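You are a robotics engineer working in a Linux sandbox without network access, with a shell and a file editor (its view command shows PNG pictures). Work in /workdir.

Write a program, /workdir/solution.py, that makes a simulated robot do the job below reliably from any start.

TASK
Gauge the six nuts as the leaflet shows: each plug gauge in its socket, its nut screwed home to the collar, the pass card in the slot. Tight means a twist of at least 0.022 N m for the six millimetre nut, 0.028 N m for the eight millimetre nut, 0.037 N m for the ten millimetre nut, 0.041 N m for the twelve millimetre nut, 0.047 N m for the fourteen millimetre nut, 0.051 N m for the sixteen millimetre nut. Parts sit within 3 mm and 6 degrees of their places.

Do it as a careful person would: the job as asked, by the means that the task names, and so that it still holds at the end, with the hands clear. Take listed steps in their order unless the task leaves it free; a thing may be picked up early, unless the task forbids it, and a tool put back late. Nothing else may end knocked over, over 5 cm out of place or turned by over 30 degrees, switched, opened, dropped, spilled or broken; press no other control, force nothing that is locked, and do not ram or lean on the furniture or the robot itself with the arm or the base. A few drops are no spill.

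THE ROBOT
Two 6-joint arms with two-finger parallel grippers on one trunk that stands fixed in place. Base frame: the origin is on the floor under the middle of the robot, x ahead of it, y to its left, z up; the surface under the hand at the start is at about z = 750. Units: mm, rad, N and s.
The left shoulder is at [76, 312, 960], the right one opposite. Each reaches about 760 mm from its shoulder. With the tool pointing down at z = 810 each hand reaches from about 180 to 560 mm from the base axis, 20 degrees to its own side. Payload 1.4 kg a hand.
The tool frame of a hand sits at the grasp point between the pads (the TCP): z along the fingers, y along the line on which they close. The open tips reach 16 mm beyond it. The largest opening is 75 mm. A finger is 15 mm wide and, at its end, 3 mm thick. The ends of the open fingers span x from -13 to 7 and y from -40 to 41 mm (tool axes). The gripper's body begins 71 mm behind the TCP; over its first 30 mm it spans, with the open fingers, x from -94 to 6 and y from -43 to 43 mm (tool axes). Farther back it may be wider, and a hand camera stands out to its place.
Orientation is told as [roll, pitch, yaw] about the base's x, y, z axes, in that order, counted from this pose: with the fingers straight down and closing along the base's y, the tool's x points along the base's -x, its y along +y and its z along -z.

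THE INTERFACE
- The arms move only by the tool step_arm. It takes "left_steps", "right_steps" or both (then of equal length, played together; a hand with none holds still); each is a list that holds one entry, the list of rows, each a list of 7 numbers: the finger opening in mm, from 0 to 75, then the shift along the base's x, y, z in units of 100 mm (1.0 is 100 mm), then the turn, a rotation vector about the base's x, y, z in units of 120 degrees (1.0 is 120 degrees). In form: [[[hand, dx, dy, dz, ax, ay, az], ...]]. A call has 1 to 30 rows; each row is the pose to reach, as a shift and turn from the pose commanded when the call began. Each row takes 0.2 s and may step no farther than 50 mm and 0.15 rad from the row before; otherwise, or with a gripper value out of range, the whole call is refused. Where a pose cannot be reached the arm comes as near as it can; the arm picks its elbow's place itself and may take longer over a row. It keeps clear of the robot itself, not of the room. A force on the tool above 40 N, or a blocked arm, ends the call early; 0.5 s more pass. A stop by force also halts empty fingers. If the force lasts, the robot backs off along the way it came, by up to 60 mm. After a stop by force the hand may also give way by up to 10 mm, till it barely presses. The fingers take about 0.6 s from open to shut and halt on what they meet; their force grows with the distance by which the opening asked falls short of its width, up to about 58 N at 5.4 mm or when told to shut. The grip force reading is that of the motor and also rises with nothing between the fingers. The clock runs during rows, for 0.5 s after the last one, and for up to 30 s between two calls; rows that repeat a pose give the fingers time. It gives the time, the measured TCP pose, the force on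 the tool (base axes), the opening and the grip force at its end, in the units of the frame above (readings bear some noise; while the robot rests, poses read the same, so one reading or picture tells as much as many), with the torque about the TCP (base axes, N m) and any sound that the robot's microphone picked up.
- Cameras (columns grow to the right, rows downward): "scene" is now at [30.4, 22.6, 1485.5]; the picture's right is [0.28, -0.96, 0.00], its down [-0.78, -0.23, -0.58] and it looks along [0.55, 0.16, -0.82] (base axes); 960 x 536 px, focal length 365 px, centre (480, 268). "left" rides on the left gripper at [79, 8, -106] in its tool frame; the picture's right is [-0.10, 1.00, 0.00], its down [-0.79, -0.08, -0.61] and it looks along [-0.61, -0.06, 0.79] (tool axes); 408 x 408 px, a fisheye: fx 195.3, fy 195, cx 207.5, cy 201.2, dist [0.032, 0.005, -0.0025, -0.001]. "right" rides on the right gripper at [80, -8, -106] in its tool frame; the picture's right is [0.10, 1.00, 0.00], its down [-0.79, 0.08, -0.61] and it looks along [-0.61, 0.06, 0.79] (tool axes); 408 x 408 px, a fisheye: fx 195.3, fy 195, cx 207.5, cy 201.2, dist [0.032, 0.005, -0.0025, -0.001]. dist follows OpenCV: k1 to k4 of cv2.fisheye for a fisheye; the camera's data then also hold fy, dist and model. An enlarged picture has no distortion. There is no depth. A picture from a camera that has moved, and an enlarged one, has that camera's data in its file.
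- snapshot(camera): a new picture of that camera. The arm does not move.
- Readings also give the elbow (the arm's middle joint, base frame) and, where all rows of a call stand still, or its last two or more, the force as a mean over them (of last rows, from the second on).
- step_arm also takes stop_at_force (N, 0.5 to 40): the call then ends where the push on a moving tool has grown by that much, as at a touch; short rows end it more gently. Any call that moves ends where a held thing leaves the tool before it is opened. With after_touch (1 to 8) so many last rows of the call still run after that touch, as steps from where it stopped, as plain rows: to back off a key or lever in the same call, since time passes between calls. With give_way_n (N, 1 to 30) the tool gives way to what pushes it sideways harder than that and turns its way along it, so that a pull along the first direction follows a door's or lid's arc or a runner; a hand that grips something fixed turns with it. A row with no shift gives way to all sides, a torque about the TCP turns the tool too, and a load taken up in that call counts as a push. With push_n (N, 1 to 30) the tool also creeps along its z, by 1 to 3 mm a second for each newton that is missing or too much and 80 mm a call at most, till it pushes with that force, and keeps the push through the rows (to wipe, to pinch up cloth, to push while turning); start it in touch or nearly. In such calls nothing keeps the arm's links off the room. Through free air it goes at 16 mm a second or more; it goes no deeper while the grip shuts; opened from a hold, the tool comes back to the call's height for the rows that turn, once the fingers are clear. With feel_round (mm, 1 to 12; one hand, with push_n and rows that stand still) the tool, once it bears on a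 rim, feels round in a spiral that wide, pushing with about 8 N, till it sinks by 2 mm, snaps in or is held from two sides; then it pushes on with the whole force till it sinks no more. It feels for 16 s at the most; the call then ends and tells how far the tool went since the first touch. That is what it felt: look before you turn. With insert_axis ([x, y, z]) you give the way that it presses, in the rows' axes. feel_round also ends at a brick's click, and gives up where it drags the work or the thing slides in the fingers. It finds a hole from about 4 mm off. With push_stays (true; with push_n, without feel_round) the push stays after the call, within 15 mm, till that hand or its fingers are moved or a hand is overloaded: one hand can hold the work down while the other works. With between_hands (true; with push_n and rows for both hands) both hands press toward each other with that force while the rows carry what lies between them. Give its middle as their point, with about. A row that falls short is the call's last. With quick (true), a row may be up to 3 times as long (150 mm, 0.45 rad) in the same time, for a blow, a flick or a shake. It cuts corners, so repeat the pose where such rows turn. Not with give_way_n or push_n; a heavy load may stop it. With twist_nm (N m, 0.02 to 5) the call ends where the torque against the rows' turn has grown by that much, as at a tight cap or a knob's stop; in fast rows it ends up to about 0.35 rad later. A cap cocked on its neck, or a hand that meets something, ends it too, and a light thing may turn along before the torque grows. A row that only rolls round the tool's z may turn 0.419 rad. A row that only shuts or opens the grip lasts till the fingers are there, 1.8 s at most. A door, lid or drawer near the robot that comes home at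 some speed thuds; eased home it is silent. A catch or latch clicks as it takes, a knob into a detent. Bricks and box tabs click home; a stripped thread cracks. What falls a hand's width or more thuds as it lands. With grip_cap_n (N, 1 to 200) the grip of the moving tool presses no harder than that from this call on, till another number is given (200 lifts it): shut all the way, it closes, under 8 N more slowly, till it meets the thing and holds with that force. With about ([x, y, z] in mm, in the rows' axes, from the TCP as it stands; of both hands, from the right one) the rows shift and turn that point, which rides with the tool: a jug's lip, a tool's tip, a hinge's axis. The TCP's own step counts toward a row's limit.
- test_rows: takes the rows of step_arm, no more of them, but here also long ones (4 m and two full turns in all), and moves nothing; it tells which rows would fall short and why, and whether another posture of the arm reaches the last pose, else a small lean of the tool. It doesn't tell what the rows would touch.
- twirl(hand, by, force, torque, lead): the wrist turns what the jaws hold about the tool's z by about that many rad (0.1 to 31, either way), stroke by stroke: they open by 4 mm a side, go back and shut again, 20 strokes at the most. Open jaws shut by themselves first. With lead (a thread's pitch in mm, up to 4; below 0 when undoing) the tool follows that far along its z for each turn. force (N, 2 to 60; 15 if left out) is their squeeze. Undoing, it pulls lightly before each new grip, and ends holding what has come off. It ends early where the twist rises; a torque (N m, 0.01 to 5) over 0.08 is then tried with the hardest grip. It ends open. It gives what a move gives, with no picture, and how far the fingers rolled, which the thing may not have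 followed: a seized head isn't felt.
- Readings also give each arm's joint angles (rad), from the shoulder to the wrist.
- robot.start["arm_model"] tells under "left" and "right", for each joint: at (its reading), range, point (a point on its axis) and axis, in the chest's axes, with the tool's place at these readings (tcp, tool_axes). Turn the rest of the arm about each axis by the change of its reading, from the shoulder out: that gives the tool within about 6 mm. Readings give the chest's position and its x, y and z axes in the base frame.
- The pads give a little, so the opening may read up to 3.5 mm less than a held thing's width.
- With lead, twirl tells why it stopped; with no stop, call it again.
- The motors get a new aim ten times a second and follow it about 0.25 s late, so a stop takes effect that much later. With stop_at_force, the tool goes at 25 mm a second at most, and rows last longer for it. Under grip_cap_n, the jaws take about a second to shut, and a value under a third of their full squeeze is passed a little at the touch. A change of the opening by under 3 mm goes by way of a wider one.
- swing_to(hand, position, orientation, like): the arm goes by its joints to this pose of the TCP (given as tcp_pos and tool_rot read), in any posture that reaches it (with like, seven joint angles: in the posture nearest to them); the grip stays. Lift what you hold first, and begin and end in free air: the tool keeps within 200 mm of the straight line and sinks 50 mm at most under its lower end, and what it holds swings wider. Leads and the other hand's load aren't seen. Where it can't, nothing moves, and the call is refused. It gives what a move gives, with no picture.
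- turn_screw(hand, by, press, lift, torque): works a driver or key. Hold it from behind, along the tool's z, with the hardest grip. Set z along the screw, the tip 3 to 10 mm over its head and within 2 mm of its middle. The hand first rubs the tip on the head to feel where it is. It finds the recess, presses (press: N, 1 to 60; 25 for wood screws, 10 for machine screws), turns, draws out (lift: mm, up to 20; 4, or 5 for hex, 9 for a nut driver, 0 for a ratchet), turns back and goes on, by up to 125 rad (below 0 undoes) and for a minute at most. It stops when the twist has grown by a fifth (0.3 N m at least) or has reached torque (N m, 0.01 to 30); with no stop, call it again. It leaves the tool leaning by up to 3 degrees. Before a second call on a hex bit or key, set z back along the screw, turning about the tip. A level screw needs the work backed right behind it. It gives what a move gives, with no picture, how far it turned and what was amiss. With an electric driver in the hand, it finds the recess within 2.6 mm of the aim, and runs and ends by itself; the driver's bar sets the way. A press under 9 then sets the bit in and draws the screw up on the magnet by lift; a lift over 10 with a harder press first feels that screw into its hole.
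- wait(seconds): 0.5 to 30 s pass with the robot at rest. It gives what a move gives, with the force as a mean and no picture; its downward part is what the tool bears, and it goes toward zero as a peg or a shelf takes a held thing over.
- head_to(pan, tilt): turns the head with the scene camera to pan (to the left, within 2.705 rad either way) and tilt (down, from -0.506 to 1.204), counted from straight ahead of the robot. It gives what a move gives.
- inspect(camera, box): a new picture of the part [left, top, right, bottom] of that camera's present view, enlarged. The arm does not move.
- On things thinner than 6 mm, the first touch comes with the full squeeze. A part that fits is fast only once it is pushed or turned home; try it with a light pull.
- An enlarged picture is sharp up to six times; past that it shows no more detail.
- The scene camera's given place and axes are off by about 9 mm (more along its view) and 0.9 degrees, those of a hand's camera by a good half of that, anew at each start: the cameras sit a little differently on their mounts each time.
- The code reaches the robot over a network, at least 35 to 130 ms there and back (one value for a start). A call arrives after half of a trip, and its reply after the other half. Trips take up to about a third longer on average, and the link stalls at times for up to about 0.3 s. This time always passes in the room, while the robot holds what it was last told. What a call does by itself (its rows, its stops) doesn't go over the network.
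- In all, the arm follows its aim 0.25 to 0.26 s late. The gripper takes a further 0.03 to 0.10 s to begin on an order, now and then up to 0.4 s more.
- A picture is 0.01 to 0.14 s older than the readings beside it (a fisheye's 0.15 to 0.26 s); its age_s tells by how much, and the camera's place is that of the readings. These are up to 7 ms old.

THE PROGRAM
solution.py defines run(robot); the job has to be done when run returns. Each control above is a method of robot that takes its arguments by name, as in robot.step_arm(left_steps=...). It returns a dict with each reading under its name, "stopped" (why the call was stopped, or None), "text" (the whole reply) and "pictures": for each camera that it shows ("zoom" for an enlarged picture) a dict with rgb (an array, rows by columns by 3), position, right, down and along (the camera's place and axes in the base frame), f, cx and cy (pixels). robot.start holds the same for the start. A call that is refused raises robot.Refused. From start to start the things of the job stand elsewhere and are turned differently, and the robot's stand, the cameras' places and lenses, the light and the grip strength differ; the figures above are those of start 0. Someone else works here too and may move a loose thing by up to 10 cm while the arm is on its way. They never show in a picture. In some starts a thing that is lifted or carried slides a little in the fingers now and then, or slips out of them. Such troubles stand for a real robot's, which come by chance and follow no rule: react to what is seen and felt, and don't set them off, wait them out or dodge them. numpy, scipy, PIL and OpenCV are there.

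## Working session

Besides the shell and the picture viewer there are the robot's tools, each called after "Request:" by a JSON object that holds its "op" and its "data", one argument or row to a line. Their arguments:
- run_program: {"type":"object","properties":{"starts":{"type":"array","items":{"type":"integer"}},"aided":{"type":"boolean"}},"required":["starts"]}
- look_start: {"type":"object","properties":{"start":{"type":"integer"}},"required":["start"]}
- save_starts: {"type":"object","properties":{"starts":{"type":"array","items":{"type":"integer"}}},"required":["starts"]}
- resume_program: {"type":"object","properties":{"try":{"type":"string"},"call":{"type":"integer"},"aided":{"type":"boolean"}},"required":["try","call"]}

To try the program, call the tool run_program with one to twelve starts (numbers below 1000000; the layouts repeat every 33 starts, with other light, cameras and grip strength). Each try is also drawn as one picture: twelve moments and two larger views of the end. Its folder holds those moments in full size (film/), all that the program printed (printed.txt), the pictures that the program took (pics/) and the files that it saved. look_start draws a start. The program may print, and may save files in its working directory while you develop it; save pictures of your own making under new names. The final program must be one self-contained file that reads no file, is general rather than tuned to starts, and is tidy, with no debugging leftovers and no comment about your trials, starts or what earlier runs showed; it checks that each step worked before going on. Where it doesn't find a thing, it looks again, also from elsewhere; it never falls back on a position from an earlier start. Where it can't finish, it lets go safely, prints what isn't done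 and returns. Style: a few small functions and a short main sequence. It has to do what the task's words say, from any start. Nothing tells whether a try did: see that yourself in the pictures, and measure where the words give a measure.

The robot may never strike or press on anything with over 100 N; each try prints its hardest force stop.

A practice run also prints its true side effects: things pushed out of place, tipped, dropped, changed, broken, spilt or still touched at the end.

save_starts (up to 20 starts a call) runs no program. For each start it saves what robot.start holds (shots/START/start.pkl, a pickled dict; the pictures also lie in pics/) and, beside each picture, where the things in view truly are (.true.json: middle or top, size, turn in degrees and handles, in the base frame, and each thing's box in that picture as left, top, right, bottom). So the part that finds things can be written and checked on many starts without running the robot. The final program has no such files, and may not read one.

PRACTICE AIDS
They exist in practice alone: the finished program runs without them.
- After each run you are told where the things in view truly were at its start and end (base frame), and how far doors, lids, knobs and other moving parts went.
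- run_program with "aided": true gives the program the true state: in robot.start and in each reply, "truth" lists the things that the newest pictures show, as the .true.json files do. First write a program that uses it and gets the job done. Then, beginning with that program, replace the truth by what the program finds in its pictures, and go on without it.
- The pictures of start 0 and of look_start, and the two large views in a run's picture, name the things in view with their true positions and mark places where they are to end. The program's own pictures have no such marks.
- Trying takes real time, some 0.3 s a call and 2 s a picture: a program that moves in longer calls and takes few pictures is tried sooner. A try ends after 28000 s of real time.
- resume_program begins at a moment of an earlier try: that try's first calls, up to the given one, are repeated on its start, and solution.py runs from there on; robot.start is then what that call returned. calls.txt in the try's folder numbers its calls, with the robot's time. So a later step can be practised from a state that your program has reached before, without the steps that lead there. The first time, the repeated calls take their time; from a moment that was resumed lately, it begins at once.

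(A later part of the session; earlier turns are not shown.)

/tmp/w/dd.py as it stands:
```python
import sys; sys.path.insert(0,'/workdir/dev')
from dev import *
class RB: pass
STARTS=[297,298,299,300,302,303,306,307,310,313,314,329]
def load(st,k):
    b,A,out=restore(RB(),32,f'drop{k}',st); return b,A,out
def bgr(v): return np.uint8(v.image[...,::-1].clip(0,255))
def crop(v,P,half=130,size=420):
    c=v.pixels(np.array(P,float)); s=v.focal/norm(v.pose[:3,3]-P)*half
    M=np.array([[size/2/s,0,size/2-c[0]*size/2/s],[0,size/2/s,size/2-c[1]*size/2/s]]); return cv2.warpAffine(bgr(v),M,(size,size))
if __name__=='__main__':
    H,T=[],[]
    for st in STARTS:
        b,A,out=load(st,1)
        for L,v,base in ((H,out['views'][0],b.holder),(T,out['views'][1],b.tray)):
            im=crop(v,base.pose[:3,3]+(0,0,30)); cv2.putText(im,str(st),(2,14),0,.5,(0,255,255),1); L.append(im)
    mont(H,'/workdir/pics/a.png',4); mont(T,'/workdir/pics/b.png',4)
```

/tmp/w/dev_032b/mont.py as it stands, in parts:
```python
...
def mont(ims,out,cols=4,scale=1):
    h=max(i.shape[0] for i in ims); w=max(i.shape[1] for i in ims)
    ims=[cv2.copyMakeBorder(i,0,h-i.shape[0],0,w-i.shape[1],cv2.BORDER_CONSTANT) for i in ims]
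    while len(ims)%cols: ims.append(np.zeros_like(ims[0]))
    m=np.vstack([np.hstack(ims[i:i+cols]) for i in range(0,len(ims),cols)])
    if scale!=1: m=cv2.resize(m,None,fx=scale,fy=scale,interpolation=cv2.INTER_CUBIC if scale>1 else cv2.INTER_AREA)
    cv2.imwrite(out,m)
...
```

Request:
{"op": "run_program", "data": {
  "starts": [357,358,359,360,361,362,363,364,365,366,367,368]
}}

```text
start 357: the program ran to its end; ended at 2611 s after 1685 calls; force stops 0; side effects: none; picture: runs/037_start357/film.png
truly, at the start (base frame, mm): white plug gauge middle [476.0, 80.0, 793.0], turned -104.0 degrees; yellow plug gauge middle [369.0, 107.0, 794.0], turned -104.0 degrees; red plug gauge middle [422.0, 94.0, 795.0], turned -104.0 degrees; green plug gauge middle [489.0, 135.0, 795.0], turned -104.0 degrees; blue plug gauge middle [383.0, 162.0, 796.0], turned -104.0 degrees; purple plug gauge middle [436.0, 148.0, 796.0], turned -104.0 degrees; green pass card middle [326.0, 147.0, 787.0], turned -104.0 degrees; six millimetre nut middle [343.0, -358.0, 762.0], turned -55.0 degrees; eight millimetre nut middle [359.0, -316.0, 765.0], turned 127.0 degrees; ten millimetre nut middle [401.0, -318.0, 768.0], turned 55.0 degrees; twelve millimetre nut middle [305.0, -352.0, 771.0], turned 150.0 degrees; fourteen millimetre nut middle [380.0, -386.0, 774.0], turned -87.0 degrees; sixteen millimetre nut middle [435.0, -383.0, 777.0], turned -87.0 degrees; first off tray middle [378.0, -360.0, 758.0], turned -87.0 degrees; wooden gauge holder middle [405.0, 127.0, 763.0], turned -104.0 degrees
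truly, at the end (base frame, mm): white plug gauge middle [466.0, -10.0, 795.0], turned -91.0 degrees; yellow plug gauge middle [466.0, -65.0, 795.0], turned -91.0 degrees; red plug gauge middle [466.0, -120.0, 796.0], turned -152.0 degrees; green plug gauge middle [526.0, -10.0, 796.0], turned -90.0 degrees; blue plug gauge middle [526.0, -65.0, 797.0], turned -150.0 degrees; purple plug gauge middle [526.0, -120.0, 797.0], turned -152.0 degrees; green pass card middle [496.0, -172.0, 788.0], turned -91.0 degrees; six millimetre nut middle [466.0, -10.0, 834.0], turned 2.0 degrees; eight millimetre nut middle [466.0, -65.0, 837.0], turned -124.0 degrees; ten millimetre nut middle [466.0, -120.0, 840.0], turned 164.0 degrees; twelve millimetre nut middle [526.0, -10.0, 843.0], turned -130.0 degrees; fourteen millimetre nut middle [526.0, -65.0, 846.0], turned 90.0 degrees; sixteen millimetre nut middle [526.0, -120.0, 849.0], turned 73.0 degrees; first off tray middle [378.0, -360.0, 758.0], turned -87.0 degrees; small open cardboard box middle [503.0, -643.0, 867.0], turned 90.0 degrees
All six nuts are gauged.

start 358: the program ran to its end; ended at 2540 s after 1644 calls; force stops 0; side effects: none; picture: runs/037_start358/film.png
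truly, at the start (base frame, mm): white plug gauge middle [541.0, 173.0, 793.0], turned -97.0 degrees; yellow plug gauge middle [432.0, 187.0, 794.0], turned -97.0 degrees; red plug gauge middle [487.0, 180.0, 795.0], turned -97.0 degrees; green plug gauge middle [548.0, 228.0, 795.0], turned -97.0 degrees; blue plug gauge middle [439.0, 243.0, 796.0], turned -97.0 degrees; purple plug gauge middle [494.0, 236.0, 796.0], turned -97.0 degrees; green pass card middle [384.0, 221.0, 787.0], turned -97.0 degrees; six millimetre nut middle [329.0, -276.0, 762.0], turned 42.0 degrees; eight millimetre nut middle [407.0, -287.0, 765.0], turned -91.0 degrees; ten millimetre nut middle [462.0, -288.0, 768.0], turned -91.0 degrees; twelve millimetre nut middle [368.0, -279.0, 771.0], turned 80.0 degrees; fourteen millimetre nut middle [406.0, -339.0, 774.0], turned -91.0 degrees; sixteen millimetre nut middle [461.0, -340.0, 777.0], turned -91.0 degrees; first off tray middle [406.0, -313.0, 758.0], turned -91.0 degrees; wooden gauge holder middle [465.0, 211.0, 763.0], turned -97.0 degrees; leaflet middle [708.0, -61.0, 883.0], turned -88.0 degrees
truly, at the end (base frame, mm): white plug gauge middle [466.0, 40.0, 795.0], turned -91.0 degrees; yellow plug gauge middle [466.0, -15.0, 795.0], turned -91.0 degrees; red plug gauge middle [466.0, -70.0, 796.0], turned -91.0 degrees; green plug gauge middle [526.0, 40.0, 796.0], turned -90.0 degrees; blue plug gauge middle [526.0, -15.0, 797.0], turned -91.0 degrees; purple plug gauge middle [526.0, -70.0, 797.0], turned -91.0 degrees; green pass card middle [496.0, -122.0, 788.0], turned -90.0 degrees; six millimetre nut middle [466.0, 40.0, 834.0], turned 133.0 degrees; eight millimetre nut middle [466.0, -15.0, 837.0], turned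 -61.0 degrees; ten millimetre nut middle [466.0, -70.0, 840.0], turned -60.0 degrees; twelve millimetre nut middle [526.0, 40.0, 843.0], turned 169.0 degrees; fourteen millimetre nut middle [526.0, -15.0, 846.0], turned 88.0 degrees; sixteen millimetre nut middle [526.0, -70.0, 849.0], turned 89.0 degrees; small open cardboard box middle [503.0, -593.0, 867.0], turned 90.0 degrees; first off tray middle [407.0, -313.0, 758.0], turned -91.0 degrees
All six nuts are gauged.

start 359: the program ran to its end; ended at 2609 s after 1622 calls; force stops 0; side effects: none; picture: runs/037_start359/film.png
truly, at the start (base frame, mm): white plug gauge middle [571.0, 243.0, 793.0], turned -92.0 degrees; yellow plug gauge middle [461.0, 247.0, 794.0], turned -92.0 degrees; red plug gauge middle [516.0, 245.0, 795.0], turned -92.0 degrees; green plug gauge middle [573.0, 299.0, 795.0], turned -92.0 degrees; blue plug gauge middle [463.0, 303.0, 796.0], turned -92.0 degrees; purple plug gauge middle [518.0, 301.0, 796.0], turned -92.0 degrees; green pass card middle [410.0, 276.0, 787.0], turned -92.0 degrees; six millimetre nut middle [374.0, -219.0, 762.0], turned -108.0 degrees; eight millimetre nut middle [442.0, -187.0, 765.0], turned -108.0 degrees; ten millimetre nut middle [501.0, -198.0, 768.0], turned 20.0 degrees; twelve millimetre nut middle [390.0, -170.0, 771.0], turned -108.0 degrees; fourteen millimetre nut middle [426.0, -236.0, 774.0], turned -108.0 degrees; sixteen millimetre nut middle [478.0, -253.0, 777.0], turned -108.0 degrees; wooden gauge holder middle [492.0, 274.0, 763.0], turned -92.0 degrees; first off tray middle [434.0, -211.0, 758.0], turned -108.0 degrees
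truly, at the end (base frame, mm): white plug gauge middle [466.0, 90.0, 795.0], turned -89.0 degrees; yellow plug gauge middle [466.0, 35.0, 795.0], turned -91.0 degrees; red plug gauge middle [466.0, -20.0, 796.0], turned -91.0 degrees; green plug gauge middle [526.0, 90.0, 796.0], turned -150.0 degrees; blue plug gauge middle [526.0, 35.0, 797.0], turned -150.0 degrees; purple plug gauge middle [526.0, -20.0, 797.0], turned -150.0 degrees; green pass card middle [496.0, -72.0, 788.0], turned -90.0 degrees; six millimetre nut middle [466.0, 90.0, 834.0], turned -46.0 degrees; eight millimetre nut middle [466.0, 35.0, 837.0], turned -46.0 degrees; ten millimetre nut middle [466.0, -20.0, 840.0], turned 60.0 degrees; twelve millimetre nut middle [526.0, 90.0, 843.0], turned -10.0 degrees; fourteen millimetre nut middle [526.0, 35.0, 846.0], turned 30.0 degrees; sixteen millimetre nut middle [526.0, -20.0, 849.0], turned 29.0 degrees; small open cardboard box middle [503.0, -543.0, 867.0], turned 90.0 degrees; first off tray middle [434.0, -211.0, 758.0], turned -108.0 degrees; wooden gauge holder middle [491.0, 272.0, 763.0], turned -91.0 degrees
All six nuts are gauged.

start 360: the program ran to its end; ended at 2653 s after 1708 calls; force stops 0; side effects: none; picture: runs/037_start360/film.png
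truly, at the start (base frame, mm): white plug gauge middle [629.0, 210.0, 793.0], turned -77.0 degrees; yellow plug gauge middle [522.0, 184.0, 794.0], turned -77.0 degrees; red plug gauge middle [575.0, 197.0, 795.0], turned -77.0 degrees; green plug gauge middle [616.0, 264.0, 795.0], turned -77.0 degrees; blue plug gauge middle [509.0, 239.0, 796.0], turned -77.0 degrees; purple plug gauge middle [562.0, 251.0, 796.0], turned -77.0 degrees; green pass card middle [465.0, 199.0, 787.0], turned -77.0 degrees; six millimetre nut middle [453.0, -312.0, 762.0], turned -105.0 degrees; eight millimetre nut middle [498.0, -256.0, 765.0], turned -60.0 degrees; ten millimetre nut middle [545.0, -229.0, 768.0], turned -60.0 degrees; twelve millimetre nut middle [468.0, -295.0, 771.0], turned 38.0 degrees; fourteen millimetre nut middle [538.0, -306.0, 774.0], turned 29.0 degrees; sixteen millimetre nut middle [572.0, -274.0, 777.0], turned -60.0 degrees; first off tray middle [511.0, -279.0, 758.0], turned -60.0 degrees
truly, at the end (base frame, mm): white plug gauge middle [516.0, 40.0, 795.0], turned -90.0 degrees; yellow plug gauge middle [516.0, -15.0, 795.0], turned -90.0 degrees; red plug gauge middle [516.0, -70.0, 796.0], turned -91.0 degrees; green plug gauge middle [576.0, 40.0, 796.0], turned -91.0 degrees; blue plug gauge middle [576.0, -15.0, 797.0], turned -91.0 degrees; purple plug gauge middle [576.0, -70.0, 797.0], turned -32.0 degrees; green pass card middle [546.0, -122.0, 788.0], turned -90.0 degrees; six millimetre nut middle [516.0, 40.0, 834.0], turned -60.0 degrees; eight millimetre nut middle [516.0, -15.0, 837.0], turned 0.0 degrees; ten millimetre nut middle [516.0, -70.0, 840.0], turned -2.0 degrees; twelve millimetre nut middle [576.0, 40.0,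 843.0], turned 109.0 degrees; fourteen millimetre nut middle [576.0, -15.0, 846.0], turned -152.0 degrees; sixteen millimetre nut middle [576.0, -70.0, 849.0], turned 90.0 degrees; small open cardboard box middle [553.0, -593.0, 867.0], turned 90.0 degrees
All six nuts are gauged.

start 361: the program ran to its end; ended at 2665 s after 1726 calls; force stops 0; side effects: none; picture: runs/037_start361/film.png
truly, at the start (base frame, mm): white plug gauge middle [522.0, 184.0, 793.0], turned -65.0 degrees; yellow plug gauge middle [423.0, 137.0, 794.0], turned -65.0 degrees; red plug gauge middle [473.0, 161.0, 795.0], turned -65.0 degrees; green plug gauge middle [499.0, 235.0, 795.0], turned -65.0 degrees; blue plug gauge middle [399.0, 188.0, 796.0], turned -65.0 degrees; purple plug gauge middle [449.0, 211.0, 796.0], turned -65.0 degrees; green pass card middle [364.0, 141.0, 787.0], turned -65.0 degrees; six millimetre nut middle [543.0, -256.0, 762.0], turned 77.0 degrees; eight millimetre nut middle [512.0, -242.0, 765.0], turned 65.0 degrees; ten millimetre nut middle [578.0, -271.0, 768.0], turned -100.0 degrees; twelve millimetre nut middle [473.0, -266.0, 771.0], turned 101.0 degrees; fourteen millimetre nut middle [472.0, -319.0, 774.0], turned -28.0 degrees; sixteen millimetre nut middle [555.0, -306.0, 777.0], turned -12.0 degrees; small open cardboard box middle [553.0, -593.0, 867.0], turned 90.0 degrees; wooden gauge holder middle [438.0, 176.0, 763.0], turned -65.0 degrees; first off tray middle [519.0, -287.0, 758.0], turned -100.0 degrees
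truly, at the end (base frame, mm): white plug gauge middle [516.0, 40.0, 795.0], turned -92.0 degrees; yellow plug gauge middle [516.0, -15.0, 795.0], turned -92.0 degrees; red plug gauge middle [516.0, -70.0, 796.0], turned -91.0 degrees; green plug gauge middle [576.0, 40.0, 796.0], turned -91.0 degrees; blue plug gauge middle [576.0, -15.0, 797.0], turned -93.0 degrees; purple plug gauge middle [576.0, -70.0, 797.0], turned -30.0 degrees; green pass card middle [546.0, -122.0, 788.0], turned -90.0 degrees; six millimetre nut middle [516.0, 40.0, 834.0], turned 118.0 degrees; eight millimetre nut middle [516.0, -15.0, 837.0], turned 118.0 degrees; ten millimetre nut middle [516.0, -70.0, 840.0], turned -60.0 degrees; twelve millimetre nut middle [576.0, 40.0, 843.0], turned -131.0 degrees; fourteen millimetre nut middle [576.0, -15.0, 846.0], turned -153.0 degrees; sixteen millimetre nut middle [576.0, -70.0, 849.0], turned 150.0 degrees; small open cardboard box middle [553.0, -593.0, 867.0], turned 90.0 degrees; first off tray middle [519.0, -287.0, 758.0], turned -100.0 degrees
Mishap: the M8 nut is not where it was
All six nuts are gauged.

start 362: the program ran to its end; ended at 2526 s after 1608 calls; force stops 0; side effects: none; picture: runs/037_start362/film.png
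truly, at the start (base frame, mm): white plug gauge middle [488.0, 233.0, 793.0], turned -80.0 degrees; yellow plug gauge middle [380.0, 213.0, 794.0], turned -80.0 degrees; red plug gauge middle [434.0, 223.0, 795.0], turned -80.0 degrees; green plug gauge middle [478.0, 288.0, 795.0], turned -80.0 degrees; blue plug gauge middle [370.0, 268.0, 796.0], turned -80.0 degrees; purple plug gauge middle [424.0, 278.0, 796.0], turned -80.0 degrees; green pass card middle [323.0, 231.0, 787.0], turned -80.0 degrees; six millimetre nut middle [416.0, -252.0, 762.0], turned -53.0 degrees; eight millimetre nut middle [406.0, -182.0, 765.0], turned 57.0 degrees; ten millimetre nut middle [443.0, -145.0, 768.0], turned 140.0 degrees; twelve millimetre nut middle [385.0, -210.0, 771.0], turned -53.0 degrees; fourteen millimetre nut middle [460.0, -219.0, 774.0], turned -53.0 degrees; sixteen millimetre nut middle [504.0, -186.0, 777.0], turned -53.0 degrees; wooden gauge holder middle [404.0, 246.0, 763.0], turned -80.0 degrees; first off tray middle [445.0, -198.0, 758.0], turned -53.0 degrees; leaflet middle [712.0, 79.0, 883.0], turned -89.0 degrees
truly, at the end (base frame, mm): white plug gauge middle [466.0, 140.0, 795.0], turned -91.0 degrees; yellow plug gauge middle [466.0, 85.0, 795.0], turned -91.0 degrees; red plug gauge middle [466.0, 30.0, 796.0], turned -90.0 degrees; green plug gauge middle [526.0, 140.0, 796.0], turned -91.0 degrees; blue plug gauge middle [526.0, 85.0, 797.0], turned -90.0 degrees; purple plug gauge middle [526.0, 30.0, 797.0], turned -91.0 degrees; green pass card middle [496.0, -22.0, 788.0], turned -90.0 degrees; six millimetre nut middle [466.0, 140.0, 834.0], turned 14.0 degrees; eight millimetre nut middle [466.0, 85.0, 837.0], turned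 119.0 degrees; ten millimetre nut middle [466.0, 30.0, 840.0], turned -180.0 degrees; twelve millimetre nut middle [526.0, 140.0, 843.0], turned 65.0 degrees; fourteen millimetre nut middle [526.0, 85.0, 846.0], turned 104.0 degrees; sixteen millimetre nut middle [526.0, 30.0, 849.0], turned 88.0 degrees; small open cardboard box middle [503.0, -493.0, 867.0], turned 90.0 degrees; wooden gauge holder middle [404.0, 246.0, 763.0], turned -80.0 degrees; first off tray middle [443.0, -196.0, 758.0], turned -52.0 degrees
All six nuts are gauged.

start 363: the program ran to its end; ended at 2671 s after 1625 calls; force stops 0; side effects: none; picture: runs/037_start363/film.png
truly, at the start (base frame, mm): white plug gauge middle [509.0, 216.0, 793.0], turned -70.0 degrees; yellow plug gauge middle [406.0, 179.0, 794.0], turned -70.0 degrees; red plug gauge middle [458.0, 197.0, 795.0], turned -70.0 degrees; green plug gauge middle [490.0, 269.0, 795.0], turned -70.0 degrees; blue plug gauge middle [387.0, 231.0, 796.0], turned -70.0 degrees; purple plug gauge middle [439.0, 250.0, 796.0], turned -70.0 degrees; green pass card middle [347.0, 187.0, 787.0], turned -70.0 degrees; six millimetre nut middle [450.0, -294.0, 762.0], turned 41.0 degrees; eight millimetre nut middle [506.0, -230.0, 765.0], turned -105.0 degrees; ten millimetre nut middle [538.0, -240.0, 768.0], turned -87.0 degrees; twelve millimetre nut middle [429.0, -246.0, 771.0], turned -87.0 degrees; fourteen millimetre nut middle [494.0, -280.0, 774.0], turned -77.0 degrees; sixteen millimetre nut middle [541.0, -292.0, 777.0], turned -87.0 degrees; first off tray middle [485.0, -269.0, 758.0], turned -87.0 degrees; wooden gauge holder middle [425.0, 215.0, 763.0], turned -70.0 degrees
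truly, at the end (base frame, mm): white plug gauge middle [466.0, 90.0, 795.0], turned -91.0 degrees; yellow plug gauge middle [466.0, 35.0, 795.0], turned -93.0 degrees; red plug gauge middle [466.0, -20.0, 796.0], turned -91.0 degrees; green plug gauge middle [526.0, 90.0, 796.0], turned -91.0 degrees; blue plug gauge middle [526.0, 35.0, 797.0], turned -90.0 degrees; purple plug gauge middle [526.0, -20.0, 797.0], turned -91.0 degrees; green pass card middle [496.0, -72.0, 788.0], turned -90.0 degrees; six millimetre nut middle [466.0, 90.0, 834.0], turned 134.0 degrees; eight millimetre nut middle [466.0, 35.0, 837.0], turned 13.0 degrees; ten millimetre nut middle [466.0, -20.0, 840.0], turned -60.0 degrees; twelve millimetre nut middle [526.0, 90.0, 843.0], turned 4.0 degrees; fourteen millimetre nut middle [526.0, 35.0, 846.0], turned 89.0 degrees; sixteen millimetre nut middle [526.0, -20.0, 849.0], turned 89.0 degrees; small open cardboard box middle [503.0, -543.0, 867.0], turned 90.0 degrees; wooden gauge holder middle [424.0, 215.0, 763.0], turned -70.0 degrees; first off tray middle [485.0, -269.0, 758.0], turned -87.0 degrees
All six nuts are gauged.

start 364: the program ran to its end; ended at 2715 s after 1719 calls; force stops 0; side effects: none; picture: runs/037_start364/film.png
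truly, at the start (base frame, mm): white plug gauge middle [471.0, 25.0, 793.0], turned -75.0 degrees; yellow plug gauge middle [365.0, -3.0, 794.0], turned -75.0 degrees; red plug gauge middle [418.0, 11.0, 795.0], turned -75.0 degrees; green plug gauge middle [457.0, 80.0, 795.0], turned -75.0 degrees; blue plug gauge middle [350.0, 51.0, 796.0], turned -75.0 degrees; purple plug gauge middle [404.0, 65.0, 796.0], turned -75.0 degrees; green pass card middle [307.0, 11.0, 787.0], turned -75.0 degrees; six millimetre nut middle [356.0, -481.0, 762.0], turned -135.0 degrees; eight millimetre nut middle [403.0, -368.0, 765.0], turned -177.0 degrees; ten millimetre nut middle [452.0, -361.0, 768.0], turned 85.0 degrees; twelve millimetre nut middle [342.0, -411.0, 771.0], turned -64.0 degrees; fourteen millimetre nut middle [414.0, -434.0, 774.0], turned -64.0 degrees; sixteen millimetre nut middle [460.0, -409.0, 777.0], turned 33.0 degrees; first off tray middle [403.0, -410.0, 758.0], turned -64.0 degrees; wooden gauge holder middle [387.0, 32.0, 763.0], turned -75.0 degrees; leaflet middle [686.0, -51.0, 883.0], turned -91.0 degrees
truly, at the end (base frame, mm): white plug gauge middle [466.0, -60.0, 795.0], turned -91.0 degrees; yellow plug gauge middle [466.0, -115.0, 795.0], turned -90.0 degrees; red plug gauge middle [466.0, -170.0, 796.0], turned -90.0 degrees; green plug gauge middle [526.0, -60.0, 796.0], turned -91.0 degrees; blue plug gauge middle [526.0, -115.0, 797.0], turned -90.0 degrees; purple plug gauge middle [526.0, -170.0, 797.0], turned -90.0 degrees; green pass card middle [496.0, -222.0, 788.0], turned -90.0 degrees; six millimetre nut middle [466.0, -60.0, 834.0], turned -62.0 degrees; eight millimetre nut middle [466.0, -115.0, 837.0],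 turned -59.0 degrees; ten millimetre nut middle [466.0, -170.0, 840.0], turned 105.0 degrees; twelve millimetre nut middle [526.0, -60.0, 843.0], turned 50.0 degrees; fourteen millimetre nut middle [526.0, -115.0, 846.0], turned -165.0 degrees; sixteen millimetre nut middle [526.0, -170.0, 849.0], turned -164.0 degrees; first off tray middle [398.0, -421.0, 758.0], turned -65.0 degrees; small open cardboard box middle [503.0, -693.0, 867.0], turned 90.0 degrees
Mishap: the right arm fell short (stopped in row 21 (right hand): the held thing left the tool; the commanded pose is now the measured one)
All six nuts are gauged.

start 365: the program ran to its end; ended at 2636 s after 1626 calls; force stops 0; side effects: none; picture: runs/037_start365/film.png
truly, at the start (base frame, mm): white plug gauge middle [561.0, 125.0, 793.0], turned -87.0 degrees; yellow plug gauge middle [451.0, 118.0, 794.0], turned -87.0 degrees; red plug gauge middle [506.0, 122.0, 795.0], turned -87.0 degrees; green plug gauge middle [558.0, 181.0, 795.0], turned -87.0 degrees; blue plug gauge middle [448.0, 174.0, 796.0], turned -87.0 degrees; purple plug gauge middle [503.0, 178.0, 796.0], turned -87.0 degrees; green pass card middle [398.0, 143.0, 787.0], turned -87.0 degrees; six millimetre nut middle [317.0, -388.0, 762.0], turned 162.0 degrees; eight millimetre nut middle [392.0, -322.0, 765.0], turned 109.0 degrees; ten millimetre nut middle [442.0, -298.0, 768.0], turned 38.0 degrees; twelve millimetre nut middle [323.0, -340.0, 771.0], turned 149.0 degrees; fourteen millimetre nut middle [351.0, -378.0, 774.0], turned -95.0 degrees; sixteen millimetre nut middle [434.0, -343.0, 777.0], turned -77.0 degrees; first off tray middle [374.0, -330.0, 758.0], turned -77.0 degrees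; wooden gauge holder middle [480.0, 148.0, 763.0], turned -87.0 degrees; leaflet middle [717.0, -179.0, 883.0], turned -90.0 degrees
truly, at the end (base frame, mm): white plug gauge middle [466.0, -10.0, 795.0], turned -90.0 degrees; yellow plug gauge middle [466.0, -65.0, 795.0], turned -91.0 degrees; red plug gauge middle [466.0, -120.0, 796.0], turned -90.0 degrees; green plug gauge middle [526.0, -10.0, 796.0], turned -90.0 degrees; blue plug gauge middle [526.0, -65.0, 797.0], turned -91.0 degrees; purple plug gauge middle [526.0, -120.0, 797.0], turned -30.0 degrees; green pass card middle [496.0, -172.0, 788.0], turned -91.0 degrees; six millimetre nut middle [466.0, -10.0, 834.0], turned -60.0 degrees; eight millimetre nut middle [466.0, -65.0, 837.0], turned 177.0 degrees; ten millimetre nut middle [466.0, -120.0, 840.0], turned 58.0 degrees; twelve millimetre nut middle [526.0, -10.0, 843.0], turned -67.0 degrees; fourteen millimetre nut middle [526.0, -65.0, 846.0], turned 91.0 degrees; sixteen millimetre nut middle [526.0, -120.0, 849.0], turned 74.0 degrees; first off tray middle [374.0, -330.0, 758.0], turned -77.0 degrees; small open cardboard box middle [503.0, -643.0, 867.0], turned 90.0 degrees
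All six nuts are gauged.

start 366: the program ran to its end; ended at 2537 s after 1591 calls; force stops 0; side effects: none; picture: runs/037_start366/film.png
truly, at the start (base frame, mm): white plug gauge middle [520.0, 124.0, 793.0], turned -77.0 degrees; yellow plug gauge middle [413.0, 99.0, 794.0], turned -77.0 degrees; red plug gauge middle [467.0, 111.0, 795.0], turned -77.0 degrees; green plug gauge middle [507.0, 178.0, 795.0], turned -77.0 degrees; blue plug gauge middle [400.0, 153.0, 796.0], turned -77.0 degrees; purple plug gauge middle [454.0, 166.0, 796.0], turned -77.0 degrees; green pass card middle [356.0, 114.0, 787.0], turned -77.0 degrees; six millimetre nut middle [318.0, -448.0, 762.0], turned -78.0 degrees; eight millimetre nut middle [361.0, -386.0, 765.0], turned -78.0 degrees; ten millimetre nut middle [432.0, -365.0, 768.0], turned -105.0 degrees; twelve millimetre nut middle [307.0, -398.0, 771.0], turned -78.0 degrees; fourteen millimetre nut middle [372.0, -437.0, 774.0], turned -78.0 degrees; sixteen millimetre nut middle [426.0, -426.0, 777.0], turned -78.0 degrees; first off tray middle [367.0, -412.0, 758.0], turned -78.0 degrees; leaflet middle [636.0, -216.0, 883.0], turned -91.0 degrees; wooden gauge holder middle [436.0, 133.0, 763.0], turned -77.0 degrees
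truly, at the end (base frame, mm): white plug gauge middle [416.0, -60.0, 795.0], turned -91.0 degrees; yellow plug gauge middle [416.0, -115.0, 795.0], turned -89.0 degrees; red plug gauge middle [416.0, -170.0, 796.0], turned -90.0 degrees; green plug gauge middle [476.0, -60.0, 796.0], turned -93.0 degrees; blue plug gauge middle [476.0, -115.0, 797.0], turned -91.0 degrees; purple plug gauge middle [476.0, -170.0, 797.0], turned -30.0 degrees; green pass card middle [446.0, -222.0, 788.0], turned -90.0 degrees; six millimetre nut middle [416.0, -60.0, 834.0], turned 1.0 degrees; eight millimetre nut middle [416.0, -115.0, 837.0], turned 3.0 degrees; ten millimetre nut middle [416.0, -170.0, 840.0], turned -75.0 degrees; twelve millimetre nut middle [476.0, -60.0, 843.0], turned 48.0 degrees; fourteen millimetre nut middle [476.0, -115.0, 846.0], turned 90.0 degrees; sixteen millimetre nut middle [476.0, -170.0, 849.0], turned 75.0 degrees; first off tray middle [367.0, -412.0, 758.0], turned -78.0 degrees; small open cardboard box middle [453.0, -693.0, 867.0], turned 90.0 degrees
All six nuts are gauged.

start 367: the program ran to its end; ended at 2573 s after 1617 calls; force stops 0; side effects: none; picture: runs/037_start367/film.png
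truly, at the start (base frame, mm): white plug gauge middle [531.0, 137.0, 793.0], turned -91.0 degrees; yellow plug gauge middle [421.0, 139.0, 794.0], turned -91.0 degrees; red plug gauge middle [476.0, 138.0, 795.0], turned -91.0 degrees; green plug gauge middle [532.0, 193.0, 795.0], turned -91.0 degrees; blue plug gauge middle [422.0, 195.0, 796.0], turned -91.0 degrees; purple plug gauge middle [477.0, 194.0, 796.0], turned -91.0 degrees; green pass card middle [370.0, 168.0, 787.0], turned -91.0 degrees; six millimetre nut middle [311.0, -367.0, 762.0], turned -121.0 degrees; eight millimetre nut middle [396.0, -326.0, 765.0], turned -99.0 degrees; ten millimetre nut middle [450.0, -316.0, 768.0], turned -33.0 degrees; twelve millimetre nut middle [322.0, -333.0, 771.0], turned -13.0 degrees; fourteen millimetre nut middle [381.0, -364.0, 774.0], turned 6.0 degrees; sixteen millimetre nut middle [443.0, -385.0, 777.0], turned -99.0 degrees; first off tray middle [392.0, -351.0, 758.0], turned -99.0 degrees; leaflet middle [668.0, -125.0, 883.0], turned -96.0 degrees; wooden gauge holder middle [452.0, 166.0, 763.0], turned -91.0 degrees
truly, at the end (base frame, mm): white plug gauge middle [416.0, -10.0, 795.0], turned -92.0 degrees; yellow plug gauge middle [416.0, -65.0, 795.0], turned -93.0 degrees; red plug gauge middle [416.0, -120.0, 796.0], turned -91.0 degrees; green plug gauge middle [476.0, -10.0, 796.0], turned -90.0 degrees; blue plug gauge middle [476.0, -65.0, 797.0], turned -90.0 degrees; purple plug gauge middle [476.0, -120.0, 797.0], turned -91.0 degrees; green pass card middle [446.0, -172.0, 788.0], turned -90.0 degrees; six millimetre nut middle [416.0, -10.0, 834.0], turned -46.0 degrees; eight millimetre nut middle [416.0, -65.0, 837.0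], turned -63.0 degrees; ten millimetre nut middle [416.0, -120.0, 840.0], turned 116.0 degrees; twelve millimetre nut middle [476.0, -10.0, 843.0], turned 110.0 degrees; fourteen millimetre nut middle [476.0, -65.0, 846.0], turned 151.0 degrees; sixteen millimetre nut middle [476.0, -120.0, 849.0], turned 74.0 degrees; small open cardboard box middle [453.0, -643.0, 867.0], turned 90.0 degrees; first off tray middle [392.0, -351.0, 758.0], turned -99.0 degrees
All six nuts are gauged.

start 368: the program ran to its end; ended at 2569 s after 1604 calls; force stops 0; side effects: none; picture: runs/037_start368/film.png
truly, at the start (base frame, mm): white plug gauge middle [547.0, 146.0, 793.0], turned -67.0 degrees; yellow plug gauge middle [445.0, 103.0, 794.0], turned -67.0 degrees; red plug gauge middle [496.0, 124.0, 795.0], turned -67.0 degrees; green plug gauge middle [525.0, 197.0, 795.0], turned -67.0 degrees; blue plug gauge middle [424.0, 155.0, 796.0], turned -67.0 degrees; purple plug gauge middle [474.0, 176.0, 796.0], turned -67.0 degrees; green pass card middle [387.0, 109.0, 787.0], turned -67.0 degrees; six millimetre nut middle [455.0, -305.0, 762.0], turned -100.0 degrees; eight millimetre nut middle [503.0, -270.0, 765.0], turned -98.0 degrees; ten millimetre nut middle [533.0, -267.0, 768.0], turned -9.0 degrees; twelve millimetre nut middle [450.0, -250.0, 771.0], turned 27.0 degrees; fourteen millimetre nut middle [509.0, -314.0, 774.0], turned -100.0 degrees; sixteen millimetre nut middle [564.0, -324.0, 777.0], turned -100.0 degrees; small open cardboard box middle [553.0, -593.0, 867.0], turned 90.0 degrees; first off tray middle [514.0, -289.0, 758.0], turned -100.0 degrees; wooden gauge holder middle [462.0, 140.0, 763.0], turned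 -67.0 degrees
truly, at the end (base frame, mm): white plug gauge middle [516.0, 40.0, 795.0], turned -90.0 degrees; yellow plug gauge middle [516.0, -15.0, 795.0], turned -90.0 degrees; red plug gauge middle [516.0, -70.0, 796.0], turned -91.0 degrees; green plug gauge middle [576.0, 40.0, 796.0], turned -91.0 degrees; blue plug gauge middle [576.0, -15.0, 797.0], turned -91.0 degrees; purple plug gauge middle [576.0, -70.0, 797.0], turned -32.0 degrees; green pass card middle [546.0, -121.0, 788.0], turned -90.0 degrees; six millimetre nut middle [516.0, 40.0, 834.0], turned -60.0 degrees; eight millimetre nut middle [516.0, -15.0, 837.0], turned -60.0 degrees; ten millimetre nut middle [516.0, -70.0, 840.0], turned 60.0 degrees; twelve millimetre nut middle [576.0, 40.0, 843.0], turned 108.0 degrees; fourteen millimetre nut middle [576.0, -15.0, 846.0], turned 88.0 degrees; sixteen millimetre nut middle [576.0, -70.0, 849.0], turned 88.0 degrees; small open cardboard box middle [553.0, -593.0, 867.0], turned 90.0 degrees
All six nuts are gauged.
```

View /workdir/runs/037_start364/film.png

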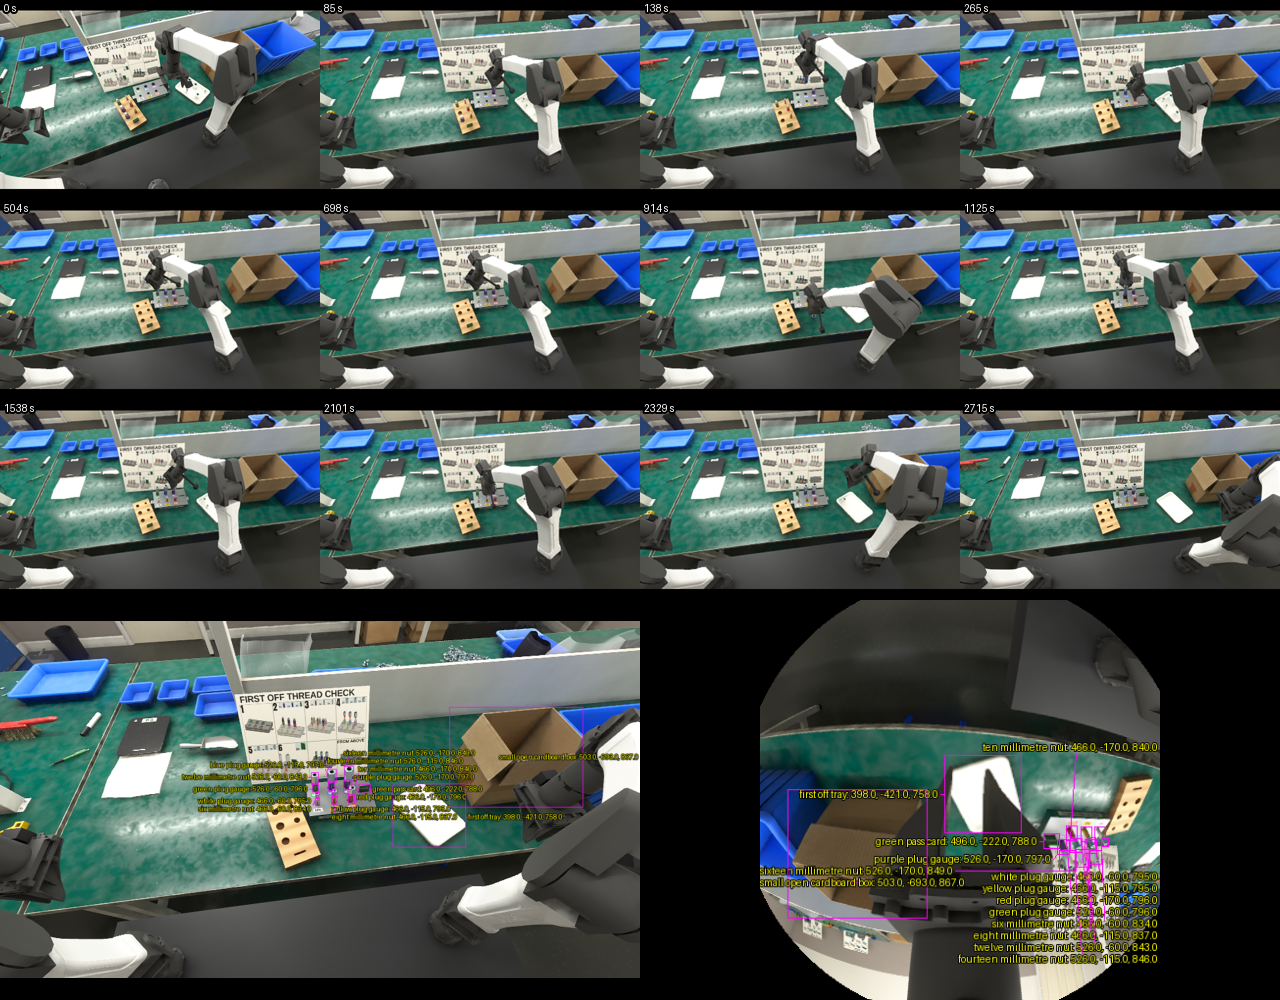

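```bash
cd /workdir; cmp solution.py /tmp/w/solution_037.py && echo same; ls runs/037_start364/film; ls runs/037_start364/pics | grep -c png; ls runs/037_start364/pics | grep "scene.png"; echo; ls runs/037_start361/pics | grep "scene.png"; grep -v "step_arm\|inspect\|wait\|test_rows" runs/037_start364/calls.txt; echo; grep -v "step_arm\|inspect\|wait\|test_rows" runs/037_start361/calls.txt
```

```text
same
00_0s.png
01_85s.png
02_138s.png
03_265s.png
04_504s.png
05_698s.png
06_914s.png
07_1125s.png
08_1538s.png
09_2101s.png
10_2329s.png
11_2715s.png
320
000_scene.png
011_scene.png
599_scene.png
662_scene.png

000_scene.png
011_scene.png
1306_scene.png
9 12.3 s head_to
10 12.4 s snapshot
548 743.1 s head_to
549 743.2 s snapshot
609 863.4 s head_to
610 863.5 s snapshot

9 9.6 s head_to
10 9.6 s snapshot
1237 1882.8 s head_to
1238 1882.8 s snapshot
```

```bash
cd /workdir; cat > /tmp/w/y9.py <<'E'
from dd import *
L=[]
def add(st,lo,hi):
    for f in sorted(glob.glob(f'/workdir/runs/037_start{st}/pics/*.png'),key=lambda f:int(os.path.basename(f).split('_')[0])):
        n=int(os.path.basename(f).split('_')[0])
        if lo<=n<=hi and ('zoom' in f):
            im=cv2.resize(cv2.imread(f),(320,320)); cv2.putText(im,f'{st} {n}',(2,16),0,.55,(0,0,255),2); L.append(im)
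add(364,590,680); print(len(L)); mont(L[:24],'/workdir/pics/a.png',5)
L=[]; add(361,1285,1325); print(len(L)); mont(L[:12],'/workdir/pics/b.png',4)
E
cd /tmp/w; python3 y9.py
```

```text
27
10
```

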